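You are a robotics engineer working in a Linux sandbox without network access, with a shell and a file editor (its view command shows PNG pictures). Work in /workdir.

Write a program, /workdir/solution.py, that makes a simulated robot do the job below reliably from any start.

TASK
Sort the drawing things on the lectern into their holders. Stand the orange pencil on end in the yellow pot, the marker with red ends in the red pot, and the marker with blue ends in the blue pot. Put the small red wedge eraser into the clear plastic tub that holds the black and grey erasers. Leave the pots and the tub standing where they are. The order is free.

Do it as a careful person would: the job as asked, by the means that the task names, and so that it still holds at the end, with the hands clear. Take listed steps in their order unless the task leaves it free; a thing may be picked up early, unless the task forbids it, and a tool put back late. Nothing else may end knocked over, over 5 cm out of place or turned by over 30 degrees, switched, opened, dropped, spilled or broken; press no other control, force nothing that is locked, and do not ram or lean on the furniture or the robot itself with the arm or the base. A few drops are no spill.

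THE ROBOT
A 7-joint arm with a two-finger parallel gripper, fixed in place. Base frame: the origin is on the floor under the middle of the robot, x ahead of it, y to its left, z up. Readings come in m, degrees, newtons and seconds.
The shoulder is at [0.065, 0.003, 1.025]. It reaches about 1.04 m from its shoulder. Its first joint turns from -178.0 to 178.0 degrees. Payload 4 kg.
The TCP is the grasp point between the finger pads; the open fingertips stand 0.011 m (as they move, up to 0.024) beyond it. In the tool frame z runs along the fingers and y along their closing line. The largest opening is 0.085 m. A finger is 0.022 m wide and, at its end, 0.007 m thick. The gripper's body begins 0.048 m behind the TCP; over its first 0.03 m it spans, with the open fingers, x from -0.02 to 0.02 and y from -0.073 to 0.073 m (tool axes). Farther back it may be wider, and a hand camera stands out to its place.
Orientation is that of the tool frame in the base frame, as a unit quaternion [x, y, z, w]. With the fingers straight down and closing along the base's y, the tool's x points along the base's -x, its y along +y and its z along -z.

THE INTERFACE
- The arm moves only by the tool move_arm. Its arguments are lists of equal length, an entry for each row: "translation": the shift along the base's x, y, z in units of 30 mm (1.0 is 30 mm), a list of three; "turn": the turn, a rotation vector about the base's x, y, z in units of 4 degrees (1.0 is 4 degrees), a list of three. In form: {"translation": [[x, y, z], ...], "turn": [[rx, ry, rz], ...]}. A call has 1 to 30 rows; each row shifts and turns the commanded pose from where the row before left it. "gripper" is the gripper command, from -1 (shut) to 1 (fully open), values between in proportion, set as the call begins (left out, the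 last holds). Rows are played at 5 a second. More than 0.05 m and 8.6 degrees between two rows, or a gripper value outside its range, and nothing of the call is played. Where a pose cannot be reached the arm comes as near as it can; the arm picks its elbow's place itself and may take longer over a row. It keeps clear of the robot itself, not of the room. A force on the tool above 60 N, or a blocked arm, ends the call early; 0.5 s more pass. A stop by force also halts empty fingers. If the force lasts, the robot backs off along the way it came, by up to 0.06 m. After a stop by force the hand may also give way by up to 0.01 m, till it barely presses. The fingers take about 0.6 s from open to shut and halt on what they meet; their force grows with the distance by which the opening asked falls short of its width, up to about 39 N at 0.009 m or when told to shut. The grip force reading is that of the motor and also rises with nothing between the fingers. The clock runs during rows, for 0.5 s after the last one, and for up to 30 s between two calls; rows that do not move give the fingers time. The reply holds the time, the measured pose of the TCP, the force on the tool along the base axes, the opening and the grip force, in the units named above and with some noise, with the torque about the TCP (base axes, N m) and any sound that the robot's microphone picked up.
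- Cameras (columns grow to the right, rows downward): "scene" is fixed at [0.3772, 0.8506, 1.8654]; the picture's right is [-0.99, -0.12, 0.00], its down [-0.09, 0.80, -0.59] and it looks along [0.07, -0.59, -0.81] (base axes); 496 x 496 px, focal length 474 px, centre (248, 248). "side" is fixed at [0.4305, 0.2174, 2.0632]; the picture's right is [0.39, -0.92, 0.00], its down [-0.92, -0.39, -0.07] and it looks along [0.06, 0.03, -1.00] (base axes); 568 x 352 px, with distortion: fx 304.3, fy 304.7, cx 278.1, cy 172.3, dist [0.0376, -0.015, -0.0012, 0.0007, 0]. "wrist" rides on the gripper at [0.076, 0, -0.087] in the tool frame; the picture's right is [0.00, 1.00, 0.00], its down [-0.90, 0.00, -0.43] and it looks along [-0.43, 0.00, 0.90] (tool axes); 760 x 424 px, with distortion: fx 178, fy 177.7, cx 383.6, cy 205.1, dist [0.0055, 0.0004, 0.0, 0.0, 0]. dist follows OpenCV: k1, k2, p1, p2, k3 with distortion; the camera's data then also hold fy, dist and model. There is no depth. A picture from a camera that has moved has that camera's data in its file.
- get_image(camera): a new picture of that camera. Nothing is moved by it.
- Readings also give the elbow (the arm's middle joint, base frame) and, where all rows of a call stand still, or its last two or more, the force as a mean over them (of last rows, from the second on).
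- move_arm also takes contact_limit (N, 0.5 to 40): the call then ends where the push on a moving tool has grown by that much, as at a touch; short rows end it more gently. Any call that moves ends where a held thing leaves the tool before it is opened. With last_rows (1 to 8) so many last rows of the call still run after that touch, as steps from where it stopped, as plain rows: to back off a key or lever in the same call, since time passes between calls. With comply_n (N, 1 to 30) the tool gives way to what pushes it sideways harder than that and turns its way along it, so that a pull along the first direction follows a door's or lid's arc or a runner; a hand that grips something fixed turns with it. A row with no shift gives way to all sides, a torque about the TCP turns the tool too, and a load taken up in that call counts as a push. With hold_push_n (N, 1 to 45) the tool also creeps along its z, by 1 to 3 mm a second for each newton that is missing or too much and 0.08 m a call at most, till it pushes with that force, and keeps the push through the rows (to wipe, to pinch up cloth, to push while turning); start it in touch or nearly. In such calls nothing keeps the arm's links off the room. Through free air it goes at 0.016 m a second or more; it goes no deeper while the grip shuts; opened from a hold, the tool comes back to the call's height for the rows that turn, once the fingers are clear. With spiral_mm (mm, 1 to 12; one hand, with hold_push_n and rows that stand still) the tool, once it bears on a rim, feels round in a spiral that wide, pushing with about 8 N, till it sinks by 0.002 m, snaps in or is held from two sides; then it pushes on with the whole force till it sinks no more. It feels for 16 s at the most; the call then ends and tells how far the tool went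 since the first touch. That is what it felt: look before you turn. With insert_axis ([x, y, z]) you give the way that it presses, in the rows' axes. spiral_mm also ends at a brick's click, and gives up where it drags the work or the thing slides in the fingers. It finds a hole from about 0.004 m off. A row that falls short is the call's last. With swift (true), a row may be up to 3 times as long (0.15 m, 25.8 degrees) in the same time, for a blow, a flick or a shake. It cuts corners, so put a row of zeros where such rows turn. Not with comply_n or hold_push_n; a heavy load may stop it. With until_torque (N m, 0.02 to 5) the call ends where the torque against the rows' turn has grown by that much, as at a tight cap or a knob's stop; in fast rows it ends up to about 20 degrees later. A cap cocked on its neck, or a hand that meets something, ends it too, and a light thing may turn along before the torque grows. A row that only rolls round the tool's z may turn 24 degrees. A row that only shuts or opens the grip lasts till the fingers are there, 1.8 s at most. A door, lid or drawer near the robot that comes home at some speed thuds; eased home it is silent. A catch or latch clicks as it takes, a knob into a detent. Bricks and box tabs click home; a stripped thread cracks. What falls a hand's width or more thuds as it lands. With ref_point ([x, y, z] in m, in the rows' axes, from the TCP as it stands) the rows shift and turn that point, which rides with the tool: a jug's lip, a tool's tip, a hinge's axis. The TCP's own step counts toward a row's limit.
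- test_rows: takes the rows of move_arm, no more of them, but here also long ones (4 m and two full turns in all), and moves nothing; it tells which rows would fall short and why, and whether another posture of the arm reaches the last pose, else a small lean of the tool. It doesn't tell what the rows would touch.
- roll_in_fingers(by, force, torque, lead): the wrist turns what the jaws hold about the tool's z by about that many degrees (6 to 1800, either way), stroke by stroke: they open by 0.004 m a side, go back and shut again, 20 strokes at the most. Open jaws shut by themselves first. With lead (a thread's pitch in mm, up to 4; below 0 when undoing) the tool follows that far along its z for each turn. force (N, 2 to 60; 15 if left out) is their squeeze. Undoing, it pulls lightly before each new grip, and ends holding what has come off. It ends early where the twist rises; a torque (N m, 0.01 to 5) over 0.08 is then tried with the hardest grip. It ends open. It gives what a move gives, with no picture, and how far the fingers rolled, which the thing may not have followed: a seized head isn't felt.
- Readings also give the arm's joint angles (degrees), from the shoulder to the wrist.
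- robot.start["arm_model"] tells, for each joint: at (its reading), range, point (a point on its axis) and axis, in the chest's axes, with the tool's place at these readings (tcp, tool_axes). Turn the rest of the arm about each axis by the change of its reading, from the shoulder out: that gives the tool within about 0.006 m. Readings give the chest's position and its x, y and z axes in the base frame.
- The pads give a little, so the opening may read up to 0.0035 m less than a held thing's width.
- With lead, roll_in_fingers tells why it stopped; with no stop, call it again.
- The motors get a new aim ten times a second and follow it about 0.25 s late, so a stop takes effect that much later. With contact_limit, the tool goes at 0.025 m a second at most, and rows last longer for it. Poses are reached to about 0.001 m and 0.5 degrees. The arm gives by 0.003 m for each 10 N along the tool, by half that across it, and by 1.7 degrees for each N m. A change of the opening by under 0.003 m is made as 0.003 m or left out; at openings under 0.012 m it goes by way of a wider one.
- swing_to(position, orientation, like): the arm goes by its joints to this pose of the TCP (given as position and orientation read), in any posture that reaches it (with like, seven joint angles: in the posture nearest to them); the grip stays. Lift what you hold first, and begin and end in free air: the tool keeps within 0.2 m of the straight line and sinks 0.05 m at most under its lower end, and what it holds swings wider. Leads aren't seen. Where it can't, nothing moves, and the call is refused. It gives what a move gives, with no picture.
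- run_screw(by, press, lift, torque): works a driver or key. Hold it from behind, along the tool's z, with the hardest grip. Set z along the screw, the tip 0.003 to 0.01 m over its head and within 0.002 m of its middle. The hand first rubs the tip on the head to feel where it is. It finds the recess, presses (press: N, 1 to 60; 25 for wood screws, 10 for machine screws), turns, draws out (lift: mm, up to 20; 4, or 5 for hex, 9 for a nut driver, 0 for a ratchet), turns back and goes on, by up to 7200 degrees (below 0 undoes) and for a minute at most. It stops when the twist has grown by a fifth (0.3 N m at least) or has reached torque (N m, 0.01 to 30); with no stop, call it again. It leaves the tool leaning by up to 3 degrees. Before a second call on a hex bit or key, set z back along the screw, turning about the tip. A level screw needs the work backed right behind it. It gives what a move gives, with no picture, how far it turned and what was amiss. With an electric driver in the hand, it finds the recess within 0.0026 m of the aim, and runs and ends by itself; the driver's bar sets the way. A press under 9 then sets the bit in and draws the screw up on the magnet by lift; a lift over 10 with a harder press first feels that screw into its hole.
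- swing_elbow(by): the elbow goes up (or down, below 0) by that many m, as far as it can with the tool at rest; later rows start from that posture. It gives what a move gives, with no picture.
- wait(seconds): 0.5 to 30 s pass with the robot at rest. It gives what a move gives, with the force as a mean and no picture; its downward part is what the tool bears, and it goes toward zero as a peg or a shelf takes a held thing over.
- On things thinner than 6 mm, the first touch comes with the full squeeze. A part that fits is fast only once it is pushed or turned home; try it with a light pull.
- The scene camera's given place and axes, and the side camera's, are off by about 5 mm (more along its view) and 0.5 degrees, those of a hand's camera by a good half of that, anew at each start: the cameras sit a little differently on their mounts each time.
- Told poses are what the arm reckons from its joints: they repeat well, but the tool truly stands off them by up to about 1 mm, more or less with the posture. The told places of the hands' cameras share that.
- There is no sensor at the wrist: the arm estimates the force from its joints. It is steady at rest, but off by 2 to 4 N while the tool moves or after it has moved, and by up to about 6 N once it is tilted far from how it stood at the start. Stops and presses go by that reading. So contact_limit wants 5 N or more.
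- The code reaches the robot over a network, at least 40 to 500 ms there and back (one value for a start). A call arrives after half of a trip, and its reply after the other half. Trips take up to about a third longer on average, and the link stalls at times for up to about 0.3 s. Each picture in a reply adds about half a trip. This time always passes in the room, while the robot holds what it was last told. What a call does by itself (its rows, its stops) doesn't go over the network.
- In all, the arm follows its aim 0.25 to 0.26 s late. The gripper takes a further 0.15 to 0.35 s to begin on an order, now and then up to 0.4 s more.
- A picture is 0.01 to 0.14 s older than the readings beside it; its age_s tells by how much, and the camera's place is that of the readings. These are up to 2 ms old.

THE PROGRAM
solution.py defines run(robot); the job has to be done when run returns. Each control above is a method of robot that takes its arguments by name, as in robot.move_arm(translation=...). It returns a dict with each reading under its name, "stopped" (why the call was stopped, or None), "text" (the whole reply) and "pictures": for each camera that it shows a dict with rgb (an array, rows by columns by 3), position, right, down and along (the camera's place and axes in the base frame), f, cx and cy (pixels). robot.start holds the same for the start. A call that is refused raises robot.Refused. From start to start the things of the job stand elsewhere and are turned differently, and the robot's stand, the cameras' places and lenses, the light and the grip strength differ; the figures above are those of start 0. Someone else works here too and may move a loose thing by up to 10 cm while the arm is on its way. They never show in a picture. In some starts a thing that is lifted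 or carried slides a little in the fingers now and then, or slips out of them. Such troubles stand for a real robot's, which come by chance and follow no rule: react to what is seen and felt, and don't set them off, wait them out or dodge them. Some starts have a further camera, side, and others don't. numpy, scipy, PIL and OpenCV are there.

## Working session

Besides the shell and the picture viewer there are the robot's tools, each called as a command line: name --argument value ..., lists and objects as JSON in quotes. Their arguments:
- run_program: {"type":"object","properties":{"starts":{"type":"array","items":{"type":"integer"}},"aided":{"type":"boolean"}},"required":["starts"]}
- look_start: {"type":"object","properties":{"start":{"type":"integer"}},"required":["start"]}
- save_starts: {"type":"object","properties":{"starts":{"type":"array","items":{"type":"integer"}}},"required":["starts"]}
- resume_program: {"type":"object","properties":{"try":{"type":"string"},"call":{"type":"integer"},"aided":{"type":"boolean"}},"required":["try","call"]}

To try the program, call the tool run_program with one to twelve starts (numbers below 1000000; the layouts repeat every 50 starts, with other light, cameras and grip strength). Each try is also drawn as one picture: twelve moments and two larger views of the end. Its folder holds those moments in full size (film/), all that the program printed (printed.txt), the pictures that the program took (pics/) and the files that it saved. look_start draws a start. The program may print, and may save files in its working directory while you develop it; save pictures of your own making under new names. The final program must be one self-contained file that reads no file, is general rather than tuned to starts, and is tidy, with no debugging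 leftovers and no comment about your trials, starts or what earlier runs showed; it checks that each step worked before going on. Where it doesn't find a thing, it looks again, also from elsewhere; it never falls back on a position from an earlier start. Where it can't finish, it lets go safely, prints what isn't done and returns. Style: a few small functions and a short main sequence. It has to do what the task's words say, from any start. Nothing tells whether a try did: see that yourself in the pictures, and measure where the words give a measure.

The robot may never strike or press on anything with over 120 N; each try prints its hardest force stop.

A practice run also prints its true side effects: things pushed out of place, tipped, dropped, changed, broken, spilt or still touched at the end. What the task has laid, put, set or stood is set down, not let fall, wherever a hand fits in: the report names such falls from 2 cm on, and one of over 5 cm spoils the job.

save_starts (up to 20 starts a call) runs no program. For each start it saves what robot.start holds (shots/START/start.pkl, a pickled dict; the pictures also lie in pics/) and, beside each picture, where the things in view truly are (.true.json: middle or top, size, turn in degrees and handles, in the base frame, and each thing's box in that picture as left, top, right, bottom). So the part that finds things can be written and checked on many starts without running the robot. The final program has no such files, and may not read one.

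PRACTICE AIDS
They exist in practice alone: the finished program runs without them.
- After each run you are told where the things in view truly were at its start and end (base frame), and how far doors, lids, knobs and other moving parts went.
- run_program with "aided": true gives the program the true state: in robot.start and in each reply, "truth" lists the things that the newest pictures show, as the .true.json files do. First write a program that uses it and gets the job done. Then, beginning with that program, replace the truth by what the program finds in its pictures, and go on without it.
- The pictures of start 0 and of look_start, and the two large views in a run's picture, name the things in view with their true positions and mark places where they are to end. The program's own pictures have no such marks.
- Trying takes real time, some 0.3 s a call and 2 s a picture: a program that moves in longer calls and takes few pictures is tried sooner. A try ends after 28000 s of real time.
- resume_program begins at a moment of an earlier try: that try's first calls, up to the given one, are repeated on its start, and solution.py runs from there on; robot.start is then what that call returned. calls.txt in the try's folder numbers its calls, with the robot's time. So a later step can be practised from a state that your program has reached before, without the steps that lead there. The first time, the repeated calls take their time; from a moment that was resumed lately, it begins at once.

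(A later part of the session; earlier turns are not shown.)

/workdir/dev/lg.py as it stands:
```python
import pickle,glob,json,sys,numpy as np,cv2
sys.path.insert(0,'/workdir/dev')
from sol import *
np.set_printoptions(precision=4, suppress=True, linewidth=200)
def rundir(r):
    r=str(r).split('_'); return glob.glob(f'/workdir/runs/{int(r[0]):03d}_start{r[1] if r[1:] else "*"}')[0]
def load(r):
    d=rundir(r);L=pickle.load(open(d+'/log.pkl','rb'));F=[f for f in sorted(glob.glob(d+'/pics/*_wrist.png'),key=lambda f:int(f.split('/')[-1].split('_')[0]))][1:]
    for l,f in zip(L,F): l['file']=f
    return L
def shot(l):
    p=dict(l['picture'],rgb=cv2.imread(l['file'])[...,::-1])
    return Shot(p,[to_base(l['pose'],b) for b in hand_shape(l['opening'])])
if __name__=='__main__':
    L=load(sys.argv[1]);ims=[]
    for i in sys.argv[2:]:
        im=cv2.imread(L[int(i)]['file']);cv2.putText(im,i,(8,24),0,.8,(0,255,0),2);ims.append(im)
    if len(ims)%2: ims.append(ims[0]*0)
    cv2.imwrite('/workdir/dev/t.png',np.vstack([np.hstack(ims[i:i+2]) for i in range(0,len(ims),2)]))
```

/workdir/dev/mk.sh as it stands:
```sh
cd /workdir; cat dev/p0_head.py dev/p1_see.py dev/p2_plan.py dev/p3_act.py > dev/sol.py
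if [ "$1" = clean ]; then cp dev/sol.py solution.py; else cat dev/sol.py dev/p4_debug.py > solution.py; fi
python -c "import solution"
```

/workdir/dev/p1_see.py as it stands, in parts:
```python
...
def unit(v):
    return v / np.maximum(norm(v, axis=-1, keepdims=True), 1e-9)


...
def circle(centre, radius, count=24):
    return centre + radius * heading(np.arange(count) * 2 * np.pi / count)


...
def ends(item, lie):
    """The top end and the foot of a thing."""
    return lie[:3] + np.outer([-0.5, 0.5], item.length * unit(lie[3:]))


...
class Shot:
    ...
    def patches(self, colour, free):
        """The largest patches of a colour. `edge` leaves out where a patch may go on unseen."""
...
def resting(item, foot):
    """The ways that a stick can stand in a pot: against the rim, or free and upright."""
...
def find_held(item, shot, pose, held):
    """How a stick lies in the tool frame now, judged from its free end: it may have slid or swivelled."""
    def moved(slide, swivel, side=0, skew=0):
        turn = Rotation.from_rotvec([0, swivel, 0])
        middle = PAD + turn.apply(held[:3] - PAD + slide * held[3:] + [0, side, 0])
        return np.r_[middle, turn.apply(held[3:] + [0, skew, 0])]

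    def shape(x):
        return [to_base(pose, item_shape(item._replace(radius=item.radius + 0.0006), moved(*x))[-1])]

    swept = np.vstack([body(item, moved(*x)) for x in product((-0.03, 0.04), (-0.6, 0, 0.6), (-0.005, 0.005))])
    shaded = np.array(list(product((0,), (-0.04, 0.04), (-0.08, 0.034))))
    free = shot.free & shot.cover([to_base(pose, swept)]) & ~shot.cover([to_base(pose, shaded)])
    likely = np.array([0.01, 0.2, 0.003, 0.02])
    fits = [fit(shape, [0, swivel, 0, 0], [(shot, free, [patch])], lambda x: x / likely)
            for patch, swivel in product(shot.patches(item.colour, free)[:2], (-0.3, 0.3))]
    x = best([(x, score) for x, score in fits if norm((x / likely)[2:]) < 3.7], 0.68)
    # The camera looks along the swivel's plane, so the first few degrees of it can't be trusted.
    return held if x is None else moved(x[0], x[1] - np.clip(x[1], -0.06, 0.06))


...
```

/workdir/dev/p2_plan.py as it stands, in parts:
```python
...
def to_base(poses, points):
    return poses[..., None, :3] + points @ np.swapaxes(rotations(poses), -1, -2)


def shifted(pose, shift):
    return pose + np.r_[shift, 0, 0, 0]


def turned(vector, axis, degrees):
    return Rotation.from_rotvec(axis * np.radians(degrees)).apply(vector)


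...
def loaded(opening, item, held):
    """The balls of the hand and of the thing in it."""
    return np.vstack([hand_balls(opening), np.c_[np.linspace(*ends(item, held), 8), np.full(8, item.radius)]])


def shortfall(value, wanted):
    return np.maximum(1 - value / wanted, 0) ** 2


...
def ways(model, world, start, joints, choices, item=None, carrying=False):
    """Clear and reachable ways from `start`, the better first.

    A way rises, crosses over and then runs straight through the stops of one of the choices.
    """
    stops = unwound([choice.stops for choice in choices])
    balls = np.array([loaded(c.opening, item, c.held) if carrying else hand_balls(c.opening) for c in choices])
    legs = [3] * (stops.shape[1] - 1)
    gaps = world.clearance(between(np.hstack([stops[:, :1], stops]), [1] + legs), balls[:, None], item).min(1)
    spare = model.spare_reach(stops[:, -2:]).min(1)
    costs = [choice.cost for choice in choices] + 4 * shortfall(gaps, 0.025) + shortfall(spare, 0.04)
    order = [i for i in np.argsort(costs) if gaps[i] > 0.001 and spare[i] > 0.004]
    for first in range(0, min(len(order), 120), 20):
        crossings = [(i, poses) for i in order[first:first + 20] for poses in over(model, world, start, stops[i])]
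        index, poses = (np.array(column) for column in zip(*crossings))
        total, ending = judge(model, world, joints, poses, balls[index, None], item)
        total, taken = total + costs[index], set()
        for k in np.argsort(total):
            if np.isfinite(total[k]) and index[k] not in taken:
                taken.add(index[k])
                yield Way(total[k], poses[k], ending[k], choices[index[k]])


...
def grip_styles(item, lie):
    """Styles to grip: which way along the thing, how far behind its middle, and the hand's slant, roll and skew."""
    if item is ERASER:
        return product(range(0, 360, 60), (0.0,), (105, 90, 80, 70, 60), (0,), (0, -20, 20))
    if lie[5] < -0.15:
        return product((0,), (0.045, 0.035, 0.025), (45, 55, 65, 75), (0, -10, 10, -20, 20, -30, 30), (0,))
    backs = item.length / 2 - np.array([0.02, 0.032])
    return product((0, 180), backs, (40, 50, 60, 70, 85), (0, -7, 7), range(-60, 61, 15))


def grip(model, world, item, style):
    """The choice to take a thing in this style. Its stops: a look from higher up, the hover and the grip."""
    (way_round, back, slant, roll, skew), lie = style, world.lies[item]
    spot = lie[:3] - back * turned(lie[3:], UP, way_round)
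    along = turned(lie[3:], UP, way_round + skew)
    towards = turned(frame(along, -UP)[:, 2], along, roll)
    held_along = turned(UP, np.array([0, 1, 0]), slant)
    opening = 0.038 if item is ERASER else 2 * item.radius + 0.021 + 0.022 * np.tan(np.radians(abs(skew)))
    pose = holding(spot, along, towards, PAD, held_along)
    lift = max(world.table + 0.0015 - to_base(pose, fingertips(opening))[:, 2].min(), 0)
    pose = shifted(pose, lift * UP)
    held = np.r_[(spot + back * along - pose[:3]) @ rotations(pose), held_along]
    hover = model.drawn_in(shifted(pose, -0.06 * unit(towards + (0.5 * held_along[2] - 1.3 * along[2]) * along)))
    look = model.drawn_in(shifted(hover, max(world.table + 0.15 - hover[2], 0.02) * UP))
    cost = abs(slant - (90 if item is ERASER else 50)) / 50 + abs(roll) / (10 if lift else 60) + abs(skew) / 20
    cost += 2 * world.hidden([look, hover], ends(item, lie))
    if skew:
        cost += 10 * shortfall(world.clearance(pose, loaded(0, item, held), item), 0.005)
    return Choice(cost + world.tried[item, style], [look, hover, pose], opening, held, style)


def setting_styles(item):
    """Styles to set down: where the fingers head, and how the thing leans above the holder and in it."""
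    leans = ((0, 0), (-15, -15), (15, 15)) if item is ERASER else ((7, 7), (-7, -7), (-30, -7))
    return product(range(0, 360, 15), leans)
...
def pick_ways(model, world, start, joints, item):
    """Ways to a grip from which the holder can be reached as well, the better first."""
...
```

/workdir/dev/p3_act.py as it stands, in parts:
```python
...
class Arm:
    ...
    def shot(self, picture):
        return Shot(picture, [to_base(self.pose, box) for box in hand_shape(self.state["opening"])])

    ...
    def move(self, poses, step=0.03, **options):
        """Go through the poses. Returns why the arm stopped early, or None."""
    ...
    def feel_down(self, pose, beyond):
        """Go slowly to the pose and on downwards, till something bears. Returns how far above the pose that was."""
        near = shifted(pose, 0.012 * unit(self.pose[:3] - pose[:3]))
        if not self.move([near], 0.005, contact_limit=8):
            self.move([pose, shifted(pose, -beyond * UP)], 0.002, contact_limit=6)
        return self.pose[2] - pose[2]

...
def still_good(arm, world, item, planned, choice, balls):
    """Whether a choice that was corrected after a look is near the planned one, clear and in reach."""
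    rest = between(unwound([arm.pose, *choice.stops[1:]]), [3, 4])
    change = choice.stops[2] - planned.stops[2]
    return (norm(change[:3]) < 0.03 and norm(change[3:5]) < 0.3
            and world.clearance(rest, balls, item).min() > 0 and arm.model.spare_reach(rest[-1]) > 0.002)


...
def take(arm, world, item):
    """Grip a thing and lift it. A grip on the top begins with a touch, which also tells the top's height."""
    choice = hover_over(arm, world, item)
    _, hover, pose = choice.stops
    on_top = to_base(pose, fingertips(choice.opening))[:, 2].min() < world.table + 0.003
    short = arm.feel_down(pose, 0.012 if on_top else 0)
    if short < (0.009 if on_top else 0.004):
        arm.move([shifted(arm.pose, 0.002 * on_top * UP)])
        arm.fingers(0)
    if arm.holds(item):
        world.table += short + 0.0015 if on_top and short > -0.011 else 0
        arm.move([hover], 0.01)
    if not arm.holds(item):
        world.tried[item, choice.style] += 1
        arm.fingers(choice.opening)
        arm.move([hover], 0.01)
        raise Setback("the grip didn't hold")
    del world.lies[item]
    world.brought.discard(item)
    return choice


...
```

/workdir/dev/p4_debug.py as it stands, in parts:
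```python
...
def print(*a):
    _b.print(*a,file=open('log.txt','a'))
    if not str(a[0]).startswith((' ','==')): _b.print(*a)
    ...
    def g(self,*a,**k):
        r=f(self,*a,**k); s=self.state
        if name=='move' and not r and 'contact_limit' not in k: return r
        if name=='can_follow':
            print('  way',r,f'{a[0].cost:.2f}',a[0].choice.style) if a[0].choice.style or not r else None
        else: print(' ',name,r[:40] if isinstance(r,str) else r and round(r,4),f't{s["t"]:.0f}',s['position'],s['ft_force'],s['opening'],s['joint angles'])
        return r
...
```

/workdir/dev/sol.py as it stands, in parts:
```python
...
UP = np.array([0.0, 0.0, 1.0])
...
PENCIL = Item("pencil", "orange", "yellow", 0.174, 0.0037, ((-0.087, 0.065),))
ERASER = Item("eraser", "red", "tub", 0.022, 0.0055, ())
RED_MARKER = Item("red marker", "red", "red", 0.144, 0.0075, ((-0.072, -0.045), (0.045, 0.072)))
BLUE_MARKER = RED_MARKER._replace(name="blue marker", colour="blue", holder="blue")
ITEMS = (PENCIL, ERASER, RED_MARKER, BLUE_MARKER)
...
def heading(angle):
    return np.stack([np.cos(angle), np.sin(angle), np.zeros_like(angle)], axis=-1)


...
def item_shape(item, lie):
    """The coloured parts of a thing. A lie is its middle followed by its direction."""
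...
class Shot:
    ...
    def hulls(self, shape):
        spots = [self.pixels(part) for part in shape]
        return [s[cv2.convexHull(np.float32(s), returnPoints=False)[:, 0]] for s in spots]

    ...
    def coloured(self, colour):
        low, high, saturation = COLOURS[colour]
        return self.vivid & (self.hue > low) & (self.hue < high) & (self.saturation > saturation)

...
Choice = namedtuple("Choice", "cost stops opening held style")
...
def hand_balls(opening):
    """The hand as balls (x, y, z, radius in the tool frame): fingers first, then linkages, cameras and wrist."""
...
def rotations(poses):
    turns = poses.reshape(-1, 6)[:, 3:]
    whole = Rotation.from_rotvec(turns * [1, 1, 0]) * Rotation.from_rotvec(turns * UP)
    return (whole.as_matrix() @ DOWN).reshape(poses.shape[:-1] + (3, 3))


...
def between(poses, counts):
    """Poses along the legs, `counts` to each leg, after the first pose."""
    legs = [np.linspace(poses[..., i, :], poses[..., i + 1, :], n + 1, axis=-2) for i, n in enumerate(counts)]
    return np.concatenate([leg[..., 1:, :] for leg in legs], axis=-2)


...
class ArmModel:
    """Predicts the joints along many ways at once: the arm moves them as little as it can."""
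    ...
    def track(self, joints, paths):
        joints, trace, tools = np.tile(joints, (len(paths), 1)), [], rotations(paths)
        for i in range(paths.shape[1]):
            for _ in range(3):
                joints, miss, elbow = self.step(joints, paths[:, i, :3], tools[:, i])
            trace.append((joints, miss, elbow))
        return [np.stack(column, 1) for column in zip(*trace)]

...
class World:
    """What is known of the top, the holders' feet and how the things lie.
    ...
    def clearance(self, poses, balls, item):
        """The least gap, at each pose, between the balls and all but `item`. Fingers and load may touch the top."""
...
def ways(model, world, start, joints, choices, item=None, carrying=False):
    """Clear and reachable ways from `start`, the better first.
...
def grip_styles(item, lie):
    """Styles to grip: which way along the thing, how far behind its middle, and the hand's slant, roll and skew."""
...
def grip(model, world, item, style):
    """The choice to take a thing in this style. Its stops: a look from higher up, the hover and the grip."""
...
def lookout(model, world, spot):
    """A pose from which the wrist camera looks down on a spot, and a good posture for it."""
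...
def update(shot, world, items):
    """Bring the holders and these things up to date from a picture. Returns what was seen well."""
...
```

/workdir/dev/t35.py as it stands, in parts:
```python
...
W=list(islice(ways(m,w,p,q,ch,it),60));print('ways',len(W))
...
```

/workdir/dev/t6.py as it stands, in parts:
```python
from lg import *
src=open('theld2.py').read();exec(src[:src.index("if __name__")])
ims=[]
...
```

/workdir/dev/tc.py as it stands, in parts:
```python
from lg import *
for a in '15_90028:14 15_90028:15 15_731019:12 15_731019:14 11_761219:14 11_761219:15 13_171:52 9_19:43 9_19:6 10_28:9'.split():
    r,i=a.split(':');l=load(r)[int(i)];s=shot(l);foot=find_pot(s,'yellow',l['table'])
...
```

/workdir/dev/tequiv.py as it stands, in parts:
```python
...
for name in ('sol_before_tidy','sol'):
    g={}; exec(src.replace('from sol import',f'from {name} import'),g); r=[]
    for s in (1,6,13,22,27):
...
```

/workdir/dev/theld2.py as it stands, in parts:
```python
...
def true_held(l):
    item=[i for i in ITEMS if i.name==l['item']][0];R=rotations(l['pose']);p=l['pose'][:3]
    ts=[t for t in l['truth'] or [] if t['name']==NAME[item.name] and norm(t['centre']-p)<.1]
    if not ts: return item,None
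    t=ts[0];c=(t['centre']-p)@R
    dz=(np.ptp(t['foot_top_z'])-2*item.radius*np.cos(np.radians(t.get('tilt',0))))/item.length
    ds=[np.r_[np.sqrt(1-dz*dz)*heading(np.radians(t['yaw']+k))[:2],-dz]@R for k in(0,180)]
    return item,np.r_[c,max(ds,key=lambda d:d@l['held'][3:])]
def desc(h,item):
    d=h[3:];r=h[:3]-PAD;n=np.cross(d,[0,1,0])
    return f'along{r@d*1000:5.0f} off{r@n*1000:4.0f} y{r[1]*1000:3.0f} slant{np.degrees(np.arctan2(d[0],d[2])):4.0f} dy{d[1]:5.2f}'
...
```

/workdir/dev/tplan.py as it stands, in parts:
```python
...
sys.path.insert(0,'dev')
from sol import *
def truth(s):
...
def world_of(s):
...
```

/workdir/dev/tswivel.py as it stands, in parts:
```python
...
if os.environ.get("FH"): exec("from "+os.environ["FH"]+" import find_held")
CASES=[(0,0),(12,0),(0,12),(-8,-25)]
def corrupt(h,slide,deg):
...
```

```bash
cd /workdir/dev; awk '$2>200 && $2<224' ../runs/018_start56/calls.txt | cut -c1-120; ls ../runs/018_start56/film | tr '\n' ' '; cat > tdbg.py <<'E'
from lg import *
L=load('18_56')
for i in (26,27,28,29,34):
    l=L[i];print(i,l['pose'],[(t['name'][:6],t['centre'],t['yaw']) for t in l['truth'] if t['name'] in('brush pot','sketch marker') and .15<t['centre'][1]<.45])
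l=L[27];w=World(np.array([.5,.3,l['table']]));w.feet=l['feet'];w.lies={i:l['lies'][i.name] for i in ITEMS if i.name in l['lies']};w.done={PENCIL,ERASER}
m=ArmModel(pickle.load(open('../shots/6/start.pkl','rb')))
c=grip(m,w,RED_MARKER,(0,.052,60,0,60));hover=c.stops[1];print('hover',hover,'grip',c.stops[2],'feet',w.feet['red'])
print('tool z',rotations(hover)[:,2],'tool x',rotations(hover)[:,0],'clear at grip',w.clearance(c.stops[2],hand_balls(.075),RED_MARKER))
q=m.track(np.radians([36.5,9.5,-9.1,119.4,26.7,23.6,-40.2]),np.tile(hover,(1,3,1)))[0][0,-1]
pose,post=lookout(m,w,w.lies[BLUE_MARKER][:3]*.5+w.feet['blue']*.5)
way=next(ways(m,w,hover,q,[Choice(0,[pose],.075,None,None)]));print(way.poses,way.cost)
P=between(way.poses,[3,16,3]);print(np.round(w.clearance(P,hand_balls(.075),RED_MARKER)*1000))
E
OMP_NUM_THREADS=1 python tdbg.py; OMP_NUM_THREADS=1 python lg.py 18_56 27 28
```

```text
118 200.5 s move_arm
119 203.2 s move_arm
120 206.3 s move_arm
121 207.2 s move_arm
122 209.4 s move_arm
123 211.2 s move_arm
124 213.0 s move_arm
125 213.2 s test_rows
126 216.2 s move_arm
127 216.4 s get_image
128 217.7 s test_rows
129 220.3 s move_arm
130 221.4 s move_arm
131 221.6 s get_image
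132 223.1 s move_arm
133 223.3 s get_image
00_0s.png 01_24s.png 02_42s.png 03_68s.png 04_87s.png 05_105s.png 06_130s.png 07_158s.png 08_187s.png 09_235s.png 10_281s.png 11_320s.png 26 [ 0.4088  0.2854  1.0885  0.219  -0.4693 -2.7013] [('sketch', [0.468, 0.264, 0.952], -34.0), ('brush ', [0.537, 0.28, 0.995], -174.0)]
27 [ 0.4076  0.2858  1.0247  0.2344 -0.4717 -2.6923] [('sketch', [0.468, 0.264, 0.952], -34.0), ('brush ', [0.537, 0.28, 0.995], -174.0)]
28 [ 0.3906  0.4795  1.2182  0.3563 -0.2458 -2.1767] [('sketch', [0.508, 0.311, 0.952], 5.0), ('brush ', [0.581, 0.361, 0.995], -160.0)]
29 [ 0.428   0.6625  1.0885  0.4649 -0.5165 -2.4086] [('sketch', [0.508, 0.311, 0.952], 5.0), ('brush ', [0.581, 0.361, 0.995], -160.0)]
34 [ 0.4607  0.1876  1.2233  0.0764 -0.1759 -2.6999] [('sketch', [0.508, 0.311, 0.952], 5.0), ('brush ', [0.581, 0.361, 0.995], -160.0)]
hover [ 0.4087  0.2859  1.0245  0.2413 -0.4647 -2.6626] grip [ 0.4216  0.2926  0.9663  0.2413 -0.4647 -2.6626] feet [0.5459 0.2791 0.9387]
tool z [ 0.4438  0.2304 -0.866 ] tool x [0.7686 0.3991 0.5   ] clear at grip 0.034032800042212666
[[ 0.4087  0.2859  1.0245  0.2413 -0.4647 -2.6626]
 [ 0.4087  0.2859  1.0885  0.2413 -0.4647 -2.6626]
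 [ 0.3911  0.4792  1.2185  0.3536 -0.2443 -2.1755]
 [ 0.3911  0.4792  1.2185  0.3536 -0.2443 -2.1755]] 0.5176941852471402
[ 65.  67.  75.  77.  81.  87.  94. 102. 112. 122. 132. 144. 155. 167. 180. 193. 195. 195. 197. 197. 197. 197.]
```

View /workdir/dev/t.png

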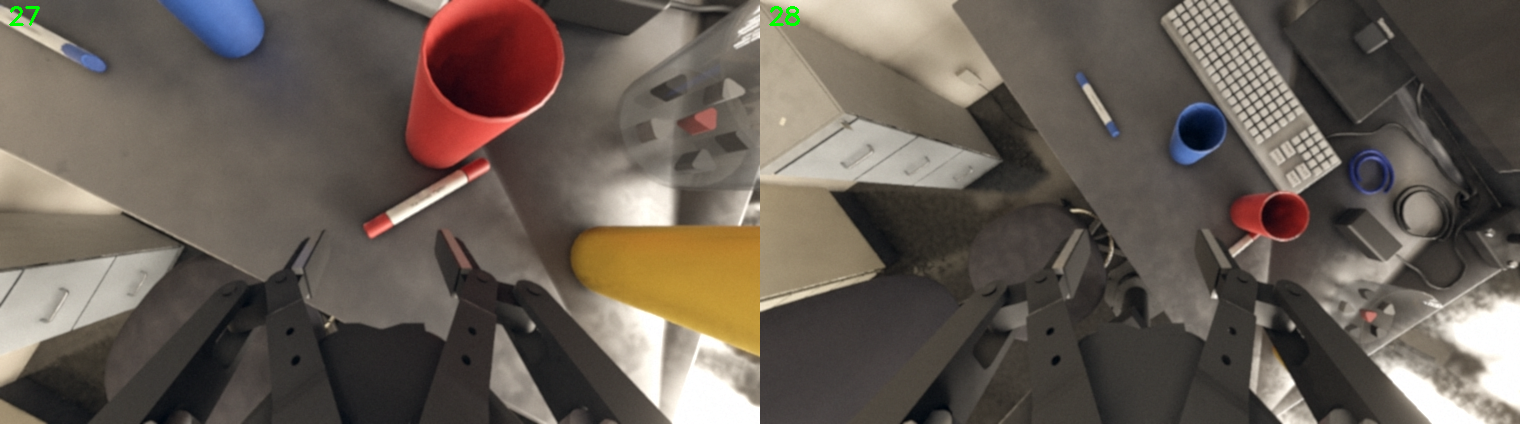

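```bash
cd /workdir; python - <<'E'
def sub(path, a, b):
    s=open(path).read(); assert s.count(a)==1,(path,a,s.count(a)); open(path,'w').write(s.replace(a,b))
P2,P3='dev/p2_plan.py','dev/p3_act.py'
sub(P2,"range(-60, 61, 15)","range(-45, 46, 15)")
sub(P2,"""    if skew:
        cost += 10 * shortfall(world.clearance(pose, loaded(0, item, held), item), 0.005)
    return Choice(""","""    if skew:
        # The shutting fingers swing the thing into line with them, so its whole arc has to be clear.
        lines = [turned(lie[3:], UP, way_round + skew * share) for share in (0.25, 0.5, 0.75, 1)]
        arc = [loaded(0, item, np.r_[spot + back * line - pose[:3], line] @ np.kron(np.eye(2), rotations(pose)))
               for line in lines]
        gap = world.clearance(pose, np.array(arc), item).min()
        cost += 10 * shortfall(gap, 0.008) if gap > 0 else np.inf
    return Choice(""")
sub(P2,"if gaps[i] > 0.001 and spare[i] > 0.004]","if np.isfinite(costs[i]) and gaps[i] > 0.001 and spare[i] > 0.004]")
sub(P3,"""    return (norm(change[:3]) < 0.03 and norm(change[3:5]) < 0.3
""","""    return (norm(change[:3]) < 0.03 and norm(change[3:5]) < 0.3 and np.isfinite(choice.cost)
""")
sub(P3,"""    short = arm.feel_down(pose, 0.012 if on_top else 0)
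    if short < (0.009 if on_top else 0.004):
        arm.move([shifted(arm.pose, 0.002 * on_top * UP)])
""","""    # Wide open fingers are shorter, and reach farther down as they shut.
    growth = 0.12 * max(choice.opening - 0.04, 0) * on_top
    short = arm.feel_down(pose, 0.012 if on_top else 0) + growth
    if short < (0.009 if on_top else 0.004):
        arm.move([shifted(arm.pose, (0.002 * on_top + growth) * UP)])
""")
E
sh dev/mk.sh clean; cd dev; cat > tdbg.py <<'E'
from lg import *
src=open('theld2.py').read();exec(src[:src.index("def desc")])
ims=[]
for r,i in (('18_56',19),('18_56',39),('18_74',20),('18_85',None),('18_89',None)):
    L=load(r);i=i or [k for k,l in enumerate(L) if l.get('item')=='red marker'][0];l=L[i];s=shot(l);item,t=true_held(l)
    print(r,i,'planned',l['held'],'true',t)
    K=4;im=cv2.resize(cv2.imread(l['file']),None,fx=K,fy=K,interpolation=cv2.INTER_CUBIC)
    m=cv2.resize(np.uint8(s.coloured('red')),None,fx=K,fy=K,interpolation=cv2.INTER_NEAREST);cv2.drawContours(im,cv2.findContours(m,cv2.RETR_LIST,cv2.CHAIN_APPROX_NONE)[0],-1,(255,0,255),1)
    for h,c in ((t,(0,255,0)),(l['held'],(255,255,0))):
        for hull in s.hulls([to_base(l['pose'],p) for p in item_shape(item,h)]): cv2.polylines(im,[np.int32((hull+.5)*K)],True,c,1)
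    ims.append(im[20*K:140*K,350*K:415*K])
cv2.imwrite('t.png',np.hstack(ims))
E
OMP_NUM_THREADS=1 python tdbg.py
```

```text
18_56 19 planned [0.0313 0.     0.0516 0.766  0.     0.6428] true [ 0.0524 -0.0016  0.0676  0.7701 -0.017   0.6377]
18_56 39 planned [ 0.0313 -0.      0.0516  0.766   0.      0.6428] true [0.048  0.0006 0.0649 0.7706 0.0197 0.637 ]
18_74 20 planned [0.0313 0.     0.0516 0.766  0.     0.6428] true [ 0.0497 -0.0036  0.0655  0.756  -0.0436  0.6531]
18_85 21 planned [ 0.0313 -0.      0.0516  0.766   0.      0.6428] true [ 0.0479 -0.0024  0.0644  0.7595 -0.0321  0.6497]
18_89 21 planned [0.0384 0.     0.0456 0.866  0.     0.5   ] true [ 0.0581 -0.0014  0.0558  0.8626 -0.0255  0.5052]
```

View /workdir/dev/t.png

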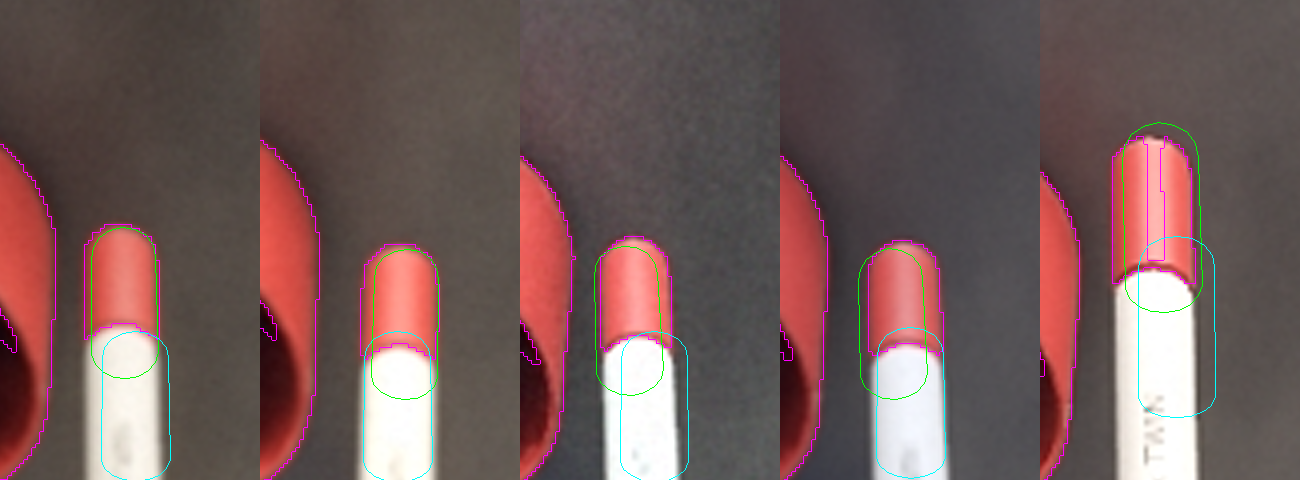

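```bash
cd /workdir; export OMP_NUM_THREADS=1; python - <<'E'
def sub(path, a, b):
    s=open(path).read(); assert s.count(a)==1,(path,a,s.count(a)); open(path,'w').write(s.replace(a,b))
P1='dev/p1_see.py'
sub(P1,"""        return [to_base(pose, item_shape(item._replace(radius=item.radius + 0.0006), moved(*x))[-1])]
""","""        middle, along = np.split(moved(*x), 2)
        near, far = middle + np.outer(item.bands[-1], along)
        across = (item.radius + 0.0006) * np.array([[0, 1, 0], np.cross([0, 1, 0], along), 0 * along])
        # The barrel hides all of the near end but its brow.
        brow = near + np.array([[-1, 0.7, 0], [1, 0.7, 0]]) @ across
        return [to_base(pose, np.vstack([brow, far + circle(0, 1, 16) @ across]))]
""")
sub(P1,"if norm((x / likely)[2:]) < 3.7], 0.68)","if norm(x / likely) < 5], 0.68)")
sub('dev/tswivel.py',"CASES=[(0,0),(12,0),(0,12),(-8,-25)]","CASES=[(0,0),(12,0),(-22,0),(0,12),(-8,-25)]")
E
sh dev/mk.sh clean; cd dev; cat > treal.py <<'E'
from lg import *
src=open('theld2.py').read();exec(src[:src.index("def desc")])
for r in ('18_56','18_74','18_85','18_89'):
    for i,l in enumerate(load(r)):
        if 'held' not in l: continue
        item,t=true_held(l);f=find_held(item,shot(l),l['pose'],l['held'])
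        E=lambda h:(lambda e:f'side {1000*norm(e-t[3:]*(e@t[3:])):3.0f} along {1000*e@t[3:]:3.0f}')(ends(item,h)[1]-ends(item,t)[1])
        print(r,i,item.name[:3],'planned',E(l['held']),'| fitted',E(f),'SAME'*(f is l['held']))
l=load('15_731019')[33];print(find_held(BLUE_MARKER,shot(l),l['pose'],l['held']))
E
python treal.py; python tswivel.py
```

```text
18_56 7 pen planned side   1 along  -1 | fitted side   1 along  -1 
18_56 19 red planned side   3 along -26 | fitted side   3 along   1 
18_56 20 red planned side   1 along -27 | fitted side   1 along -27 SAME
18_56 21 red planned side   1 along -27 | fitted side   1 along -27 SAME
18_56 31 blu planned side   4 along  -8 | fitted side   5 along   2 
18_56 39 red planned side   2 along -21 | fitted side   2 along   3 
18_74 8 pen planned side   2 along   1 | fitted side   2 along   1 
18_74 20 red planned side   6 along -23 | fitted side   7 along   3 
18_74 26 blu planned side   4 along  -1 | fitted side   4 along   4 
18_85 9 pen planned side   2 along   0 | fitted side   2 along   4 
18_85 21 red planned side   4 along -21 | fitted side   5 along   1 
18_85 27 blu planned side  10 along  -9 | fitted side  10 along   0 
18_89 9 pen planned side   1 along   1 | fitted side   1 along   1 
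18_89 21 red planned side   3 along -22 | fitted side   3 along   2 
18_89 27 blu planned side   1 along  -3 | fitted side   1 along   4 
[0.0531 0.0017 0.0262 0.9962 0.     0.0872]
pencil (0, 0) 24 side [3. 6. 9.] along [2. 6. 8.] bias 0.4 same 2 9_25:10
pencil (12, 0) 24 side [3. 7. 9.] along [ 3. 10. 11.] bias 0.3 same 2 9_25:10
pencil (-22, 0) 24 side [3. 6. 9.] along [ 3.  6. 23.] bias 0.5 same 2 9_25:10
pencil (0, 12) 24 side [11. 19. 26.] along [3. 6. 8.] bias 4.5 same 2 9_19:6
pencil (-8, -25) 24 side [10. 20. 49.] along [ 2.  7. 19.] bias -5.7 same 2 11_761219:9
marker (0, 0) 48 side [2. 5. 9.] along [2. 5. 7.] bias 0.3 same 1 9_17:27
marker (12, 0) 48 side [2. 5. 9.] along [2. 6. 9.] bias 0.3 same 1 9_17:27
marker (-22, 0) 48 side [2. 5. 9.] along [ 2.  5. 25.] bias 0.3 same 1 9_17:27
marker (0, 12) 48 side [ 6.  9. 26.] along [3. 5. 8.] bias 2.9 same 1 9_16:17
marker (-8, -25) 48 side [ 9. 14. 48.] along [ 1.  4. 27.] bias -4.2 same 1 9_16:17
```

```bash
cd /workdir; export OMP_NUM_THREADS=1; python - <<'E'
def sub(path, a, b):
    s=open(path).read(); assert s.count(a)==1,(path,a,s.count(a)); open(path,'w').write(s.replace(a,b))
sub('dev/p1_see.py',"shot.patches(item.colour, free)[:2], (-0.3, 0.3)","shot.patches(item.colour, free)[:3], (-0.3, 0.3)")
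sub('dev/p2_plan.py',"""        # The shutting fingers swing the thing into line with them, so its whole arc has to be clear.
        lines = [turned(lie[3:], UP, way_round + skew * share) for share in (0.25, 0.5, 0.75, 1)]
        arc = [loaded(0, item, np.r_[spot + back * line - pose[:3], line] @ np.kron(np.eye(2), rotations(pose)))
               for line in lines]
        gap = world.clearance(pose, np.array(arc), item).min()
""","""        # The shutting fingers swing the thing into line with them, so its whole arc has to be clear.
        lines = [turned(along, UP, -skew * share) @ rotations(pose) for share in (0, 0.25, 0.5, 0.75)]
        arc = [loaded(0, item, np.r_[held[:3] + back * (line - held_along), line]) for line in lines]
        gap = world.clearance(pose, np.array(arc), item).min()
""")
E
sh dev/mk.sh clean; awk 'length>120' solution.py; cd dev; python treal.py | grep "18_56 2"; cat > tdbg.py <<'E'
from lg import *
l=load('18_56')[27];w=World(np.array([.5,.3,l['table']]));w.feet=l['feet'];w.lies={i:l['lies'][i.name] for i in ITEMS if i.name in l['lies']};w.done={PENCIL,ERASER}
m=ArmModel(pickle.load(open('../shots/6/start.pkl','rb')))
print({k:round(float(grip(m,w,RED_MARKER,(0,.052,60,0,k)).cost),1) for k in (-45,-15,0,15,30,45,60)})
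E
python tdbg.py; cd ..; python dev/t35.py | tail -5
cat > dev/tall.py <<'E'
exec(open('dev/tplan.py').read().split('def trial')[0])
from multiprocessing import Pool
def one(s):
    m=ArmModel(pickle.load(open(f'shots/{s}/start.pkl','rb')));w=world_of(s);out=[]
    if len(w.feet)<4 or len(w.lies)<4: return f'{s}:incomplete'
    for it in ITEMS:
        t0=time.time();W=pick_ways(m,w,*lookout(m,w,w.lies[it][:3]),it)
        out.append(f'{W[0].choice.style[4]}' if W else 'FAIL')
        if it is ERASER: del w.lies[it]
        else: R=resting(it,w.feet[it.holder]);w.lies[it]=R[np.argmin(R[:,3:5]@unit(w.feet[it.holder][:2]))]
        w.done.add(it)
    return f'{s}:'+','.join(out)
if __name__=='__main__': print(*Pool(2).map(one,list(range(30))+[35],1))
E
time python dev/tall.py
```

```text
18_56 20 red planned side   1 along -27 | fitted side   2 along   3 
18_56 21 red planned side   1 along -27 | fitted side   1 along   3 
{-45: 2.5, -15: 0.9, 0: 0.2, 15: inf, 30: inf, 45: inf, 60: inf}
(180, np.float64(0.039999999999999994), 50, 0, 45) 3.32 ((75, (7, 7)), np.float64(1.12))
(180, np.float64(0.039999999999999994), 50, 7, 45) 3.37 ((75, (7, 7)), np.float64(1.29))
(180, np.float64(0.05199999999999999), 50, 7, 45) 3.43 ((75, (7, 7)), np.float64(0.57))
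(180, np.float64(0.039999999999999994), 40, 7, 45) 3.48 ((75, (7, 7)), np.float64(1.33))
(180, np.float64(0.05199999999999999), 40, 7, 45) 3.48 ((75, (7, 7)), np.float64(0.62))
0:0,20,0,0 1:0,0,0,0 2:0,0,0,15 3:0,0,0,0 4:0,0,0,0 5:0,0,0,45 6:0,0,0,0 7:0,0,0,0 8:0,0,0,-30 9:0,0,0,15 10:0,0,0,0 11:0,0,0,0 12:0,0,0,0 13:0,FAIL,0,0 14:0,20,0,-15 15:0,0,0,0 16:0,-20,0,0 17:0,0,0,0 18:0,0,0,0 19:0,0,0,0 20:0,0,0,0 21:0,0,0,0 22:0,FAIL,0,0 23:0,0,0,0 24:0,FAIL,0,30 25:0,0,0,0 26:0,0,0,0 27:0,0,0,0 28:0,0,0,0 29:0,0,0,0 35:0,0,0,45
real	1m5.560s
user	2m5.519s
sys	0m2.375s
```

```bash
cd /workdir; export OMP_NUM_THREADS=1; cat > dev/tera.py <<'E'
import sys;sys.path.insert(0,'dev')
src=open('dev/tplan.py').read().split('def trial')[0]
from multiprocessing import Pool
def one(a):
    name,s=a;g={};exec(src.replace('from sol import',f'from {name} import'),g);globals().update({k:v for k,v in g.items() if not k.startswith('__')})
    m=ArmModel(pickle.load(open(f'shots/{s}/start.pkl','rb')));w=world_of(s);f=w.feet['yellow'];R=resting(PENCIL,f);w.done.add(PENCIL);out=[]
    for a in range(0,360,45):
        w.lies[PENCIL]=R[np.argmin(R[:,3:]@heading(np.radians(a)))];p,q=lookout(m,w,w.lies[ERASER][:3])
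        ch=[grip(m,w,ERASER,st) for st in grip_styles(ERASER,w.lies[ERASER])]
        W=pick_ways(m,w,p,q,ERASER);out.append(f'{a}:'+(f'{W[0].cost:.1f}' if W else 'noSET' if next(ways(m,w,p,q,ch,ERASER),None) else 'noPICK'))
    return f'{name[:8]} {s} pot{f[:2]} era{w.lies[ERASER][:2]} tub{w.feet["tub"][:2]} '+' '.join(out)
if __name__=='__main__': print(*Pool(2).map(one,[(n,s) for s in (13,22,24) for n in ('solution_9of10','sol')],1),sep='\n')
E
python dev/tera.py
```

```text
solution 13 pot[0.483 0.17 ] era[0.559 0.209] tub[0.71  0.045] 0:noPICK 45:noPICK 90:2.6 135:2.6 180:2.6 225:2.6 270:2.6 315:2.6
sol 13 pot[0.483 0.17 ] era[0.559 0.209] tub[0.71  0.045] 0:noPICK 45:noPICK 90:2.6 135:2.6 180:2.6 225:2.6 270:2.6 315:2.6
solution 22 pot[0.389 0.11 ] era[0.478 0.141] tub[0.66  0.045] 0:noPICK 45:4.5 90:0.8 135:0.8 180:0.8 225:0.8 270:0.8 315:0.8
sol 22 pot[0.389 0.11 ] era[0.478 0.141] tub[0.66  0.045] 0:noPICK 45:4.5 90:0.8 135:0.8 180:0.8 225:0.8 270:0.8 315:0.8
solution 24 pot[0.454 0.169] era[0.547 0.195] tub[0.71  0.095] 0:5.9 45:4.7 90:1.7 135:1.7 180:1.7 225:1.7 270:1.7 315:1.7
sol 24 pot[0.454 0.169] era[0.547 0.195] tub[0.71  0.095] 0:5.9 45:4.7 90:1.7 135:1.7 180:1.7 225:1.7 270:1.7 315:1.7
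```

```bash
cd /workdir; sh dev/mk.sh clean; cmp solution.py dev/sol.py && md5sum solution.py; grep -c "_styles=\|environ\|pickle\|FAULT" solution.py
```

```text
82b31c3dc1c20f68b5869a819a9eea63  solution.py
0
```

run_program --starts '[135,255,358,424]'

```text
start 135: the program ran to its end; ended at 235 s after 125 calls; force stops 0; side effects: none; picture: runs/019_start135/film.png
truly, at the start (base frame, m): drawing pencil middle [0.66, 0.031, 0.987], turned 90.0 degrees; brush pot middle [0.416, 0.022, 0.995], turned 9.0 degrees; sketch marker middle [0.35, 0.27, 0.952], turned -107.0 degrees; brush pot middle [0.506, 0.356, 0.995], turned 61.0 degrees; sketch marker middle [0.522, 0.677, 0.952], turned 144.0 degrees; brush pot middle [0.487, 0.557, 0.995], turned -174.0 degrees; wedge eraser middle [0.493, 0.156, 0.95], turned 114.0 degrees; plastic tub middle [0.66, 0.045, 0.979], turned -90.0 degrees; wedge eraser middle [0.636, 0.079, 0.954], turned -144.0 degrees; wedge eraser middle [0.62, 0.032, 0.954], turned -72.0 degrees
truly, at the end (base frame, m): drawing pencil middle [0.424, 0.007, 1.022], turned 133.0 degrees; brush pot middle [0.416, 0.022, 0.995], turned 9.0 degrees; sketch marker middle [0.527, 0.352, 1.02], turned -14.0 degrees; brush pot middle [0.506, 0.356, 0.995], turned 61.0 degrees; sketch marker middle [0.493, 0.577, 1.02], turned 87.0 degrees; brush pot middle [0.487, 0.557, 0.995], turned -174.0 degrees; wedge eraser middle [0.66, 0.047, 0.954], turned 59.0 degrees; plastic tub middle [0.66, 0.045, 0.979], turned -90.0 degrees; wedge eraser middle [0.636, 0.079, 0.954], turned -144.0 degrees; wedge eraser middle [0.62, 0.032, 0.954], turned -72.0 degrees; wedge eraser middle [0.684, 0.079, 0.954], turned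 144.0 degrees; keyboard next key middle [0.688, 0.372, 0.964], slid to -0.0 (shut 0.0, open 0.002); wedge eraser middle [0.66, 0.003, 0.954], turned 0.0 degrees; power adapter middle [0.75, 0.19, 0.961], turned -80.0 degrees; wedge eraser middle [0.7, 0.032, 0.954], turned 72.0 degrees; keyboard plot key middle [0.713, 0.373, 0.964], slid to -0.0 (shut 0.0, open 0.002)
truly, parts that move: keyboard next key slides from 0 (shut) to 2 (open) mm: -0 at the start, -0 to -0 on the way, -0 at the end; keyboard back key slides from 0 (shut) to 2 (open) mm: -0 at the start, -0 to -0 on the way, -0 at the end; keyboard plot key slides from 0 (shut) to 2 (open) mm: -0 at the start, -0 to -0 on the way, -0 at the end; keyboard print key slides from 0 (shut) to 2 (open) mm: -0 at the start, -0 to -0 on the way, -0 at the end; keyboard tray slides from 0 (shut) to 300 (open) mm: 0 at the start, 0 to 0 on the way, 0 at the end; control panel camera button slides from 0 (shut) to 2 (open) mm: -0 at the start, -0 to -0 on the way, -0 at the end; control panel document button slides from 0 (shut) to 2 (open) mm: -0 at the start, -0 to -0 on the way, -0 at the end; control panel computer button slides from 0 (shut) to 2 (open) mm: -0 at the start, -0 to -0 on the way, -0 at the end
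All four things are in their holders.

start 255: the program ran to its end; ended at 251 s after 140 calls; force stops 0; side effects: none; picture: runs/019_start255/film.png
truly, at the start (base frame, m): drawing pencil middle [0.66, 0.031, 0.987], turned 90.0 degrees; brush pot middle [0.442, 0.063, 0.995], turned -48.0 degrees; sketch marker middle [0.379, 0.228, 0.952], turned -105.0 degrees; brush pot middle [0.48, 0.346, 0.995], turned 67.0 degrees; sketch marker middle [0.498, 0.621, 0.952], turned -56.0 degrees; brush pot middle [0.52, 0.458, 0.995], turned -95.0 degrees; wedge eraser middle [0.475, 0.193, 0.95], turned -111.0 degrees; plastic tub middle [0.66, 0.045, 0.979], turned -90.0 degrees; wedge eraser middle [0.62, 0.032, 0.954], turned -72.0 degrees; wedge eraser middle [0.636, 0.079, 0.954], turned -144.0 degrees; wedge eraser middle [0.66, 0.003, 0.954], turned 0.0 degrees; wedge eraser middle [0.684, 0.079, 0.954], turned 144.0 degrees; wedge eraser middle [0.7, 0.032, 0.954], turned 72.0 degrees
truly, at the end (base frame, m): drawing pencil middle [0.455, 0.052, 1.022], turned 124.0 degrees; brush pot middle [0.442, 0.063, 0.995], turned -48.0 degrees; sketch marker middle [0.497, 0.334, 1.02], turned -33.0 degrees; brush pot middle [0.48, 0.346, 0.995], turned 67.0 degrees; sketch marker middle [0.528, 0.477, 1.02], turned -100.0 degrees; brush pot middle [0.52, 0.458, 0.995], turned -95.0 degrees; wedge eraser middle [0.663, 0.048, 0.954], turned -75.0 degrees; plastic tub middle [0.66, 0.045, 0.979], turned -90.0 degrees; wedge eraser middle [0.635, 0.079, 0.954], turned -144.0 degrees; wedge eraser middle [0.62, 0.032, 0.954], turned -72.0 degrees; wedge eraser middle [0.684, 0.079, 0.954], turned 144.0 degrees; keyboard next key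 middle [0.688, 0.372, 0.964], slid to -0.0 (shut 0.0, open 0.002); wedge eraser middle [0.66, 0.003, 0.954], turned 0.0 degrees; power adapter middle [0.75, 0.19, 0.961], turned -80.0 degrees; wedge eraser middle [0.7, 0.032, 0.954], turned 72.0 degrees; keyboard plot key middle [0.713, 0.373, 0.964], slid to -0.0 (shut 0.0, open 0.002)
truly, parts that move: keyboard next key slides from 0 (shut) to 2 (open) mm: -0 at the start, -0 to -0 on the way, -0 at the end; keyboard back key slides from 0 (shut) to 2 (open) mm: -0 at the start, -0 to -0 on the way, -0 at the end; keyboard plot key slides from 0 (shut) to 2 (open) mm: -0 at the start, -0 to -0 on the way, -0 at the end; keyboard print key slides from 0 (shut) to 2 (open) mm: -0 at the start, -0 to -0 on the way, -0 at the end; keyboard tray slides from 0 (shut) to 300 (open) mm: 0 at the start, 0 to 0 on the way, 0 at the end; control panel camera button slides from 0 (shut) to 2 (open) mm: -0 at the start, -0 to -0 on the way, -0 at the end; control panel document button slides from 0 (shut) to 2 (open) mm: -0 at the start, -0 to -0 on the way, -0 at the end; monitor screen turns from -15 (shut) to 5 (open) degrees: 0.1 at the start, 0.1 to 0.1 on the way, 0.1 at the end
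blue marker: the grip didn't hold
All four things are in their holders.

start 358: the program ran to its end; ended at 208 s after 131 calls; force stops 0; side effects: none; picture: runs/019_start358/film.png
truly, at the start (base frame, m): drawing pencil middle [0.66, 0.081, 0.987], turned 90.0 degrees; brush pot middle [0.444, 0.06, 0.995], turned -65.0 degrees; sketch marker middle [0.352, 0.3, 0.952], turned 40.0 degrees; brush pot middle [0.547, 0.396, 0.995], turned -54.0 degrees; sketch marker middle [0.458, 0.712, 0.952], turned -87.0 degrees; brush pot middle [0.565, 0.615, 0.995], turned -25.0 degrees; wedge eraser middle [0.496, 0.142, 0.95], turned 14.0 degrees; plastic tub middle [0.66, 0.095, 0.979], turned -90.0 degrees
truly, at the end (base frame, m): drawing pencil middle [0.452, 0.045, 1.022], turned 109.0 degrees; brush pot middle [0.444, 0.06, 0.995], turned -65.0 degrees; sketch marker middle [0.544, 0.417, 1.02], turned -74.0 degrees; brush pot middle [0.547, 0.396, 0.995], turned -54.0 degrees; sketch marker middle [0.573, 0.62, 1.021], turned -150.0 degrees; brush pot middle [0.565, 0.615, 0.995], turned -25.0 degrees; wedge eraser middle [0.658, 0.096, 0.954], turned 45.0 degrees; plastic tub middle [0.66, 0.095, 0.979], turned -90.0 degrees; keyboard back key middle [0.687, 0.477, 0.964], slid to -0.0 (shut 0.0, open 0.002); keyboard next key middle [0.688, 0.422, 0.964], slid to -0.0 (shut 0.0, open 0.002); keyboard print key middle [0.712, 0.478, 0.964], slid to -0.0 (shut 0.0, open 0.002); keyboard plot key middle [0.713, 0.423, 0.964], slid to -0.0 (shut 0.0, open 0.002); keyboard middle [0.725, 0.618, 0.955], turned -89.0 degrees
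truly, parts that move: keyboard next key slides from 0 (shut) to 2 (open) mm: -0 at the start, -0 to -0 on the way, -0 at the end; keyboard back key slides from 0 (shut) to 2 (open) mm: -0 at the start, -0 to -0 on the way, -0 at the end; keyboard plot key slides from 0 (shut) to 2 (open) mm: -0 at the start, -0 to -0 on the way, -0 at the end; keyboard print key slides from 0 (shut) to 2 (open) mm: -0 at the start, -0 to -0 on the way, -0 at the end; control panel camera button slides from 0 (shut) to 2 (open) mm: -0 at the start, -0 to -0 on the way, -0 at the end; control panel document button slides from 0 (shut) to 2 (open) mm: -0 at the start, -0 to -0 on the way, -0 at the end; monitor screen turns from -15 (shut) to 5 (open) degrees: 0.1 at the start, 0.1 to 0.1 on the way, 0.1 at the end
All four things are in their holders.

start 424: the program ran to its end; ended at 211 s after 125 calls; force stops 0; side effects: none; picture: runs/019_start424/film.png
truly, at the start (base frame, m): drawing pencil middle [0.71, 0.081, 0.987], turned 90.0 degrees; brush pot middle [0.454, 0.169, 0.995], turned 175.0 degrees; sketch marker middle [0.462, 0.311, 0.952], turned -111.0 degrees; brush pot middle [0.575, 0.358, 0.995], turned 29.0 degrees; sketch marker middle [0.588, 0.699, 0.952], turned 178.0 degrees; brush pot middle [0.563, 0.568, 0.995], turned 177.0 degrees; wedge eraser middle [0.547, 0.195, 0.95], turned 87.0 degrees; plastic tub middle [0.71, 0.095, 0.979], turned -90.0 degrees; wedge eraser middle [0.67, 0.082, 0.954], turned -72.0 degrees
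truly, at the end (base frame, m): drawing pencil middle [0.466, 0.158, 1.022], turned 120.0 degrees; brush pot middle [0.454, 0.169, 0.995], turned 175.0 degrees; sketch marker middle [0.596, 0.351, 1.021], turned -36.0 degrees; brush pot middle [0.575, 0.358, 0.995], turned 29.0 degrees; sketch marker middle [0.564, 0.574, 1.021], turned -105.0 degrees; brush pot middle [0.563, 0.568, 0.995], turned 177.0 degrees; wedge eraser middle [0.709, 0.105, 0.954], turned -15.0 degrees; plastic tub middle [0.71, 0.095, 0.979], turned -90.0 degrees; wedge eraser middle [0.671, 0.082, 0.954], turned -72.0 degrees; wedge eraser middle [0.686, 0.129, 0.954], turned -144.0 degrees; wedge eraser middle [0.71, 0.054, 0.954], turned 0.0 degrees; wedge eraser middle [0.735, 0.129, 0.954], turned 144.0 degrees; wedge eraser middle [0.75, 0.082, 0.954], turned 72.0 degrees
truly, parts that move: keyboard next key slides from 0 (shut) to 2 (open) mm: -0 at the start, -0 to -0 on the way, -0 at the end; keyboard plot key slides from 0 (shut) to 2 (open) mm: -0 at the start, -0 to -0 on the way, -0 at the end; keyboard back key slides from 0 (shut) to 2 (open) mm: -0 at the start, -0 to -0 on the way, -0 at the end; keyboard print key slides from 0 (shut) to 2 (open) mm: -0 at the start, -0 to -0 on the way, -0 at the end; control panel camera button slides from 0 (shut) to 2 (open) mm: -0 at the start, -0 to -0 on the way, -0 at the end; control panel document button slides from 0 (shut) to 2 (open) mm: -0 at the start, -0 to -0 on the way, -0 at the end; control panel computer button slides from 0 (shut) to 2 (open) mm: -0 at the start, -0 to -0 on the way, -0 at the end; monitor screen turns from -15 (shut) to 5 (open) degrees: 0.1 at the start, 0.1 to 0.1 on the way, 0.1 at the end
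All four things are in their holders.
```

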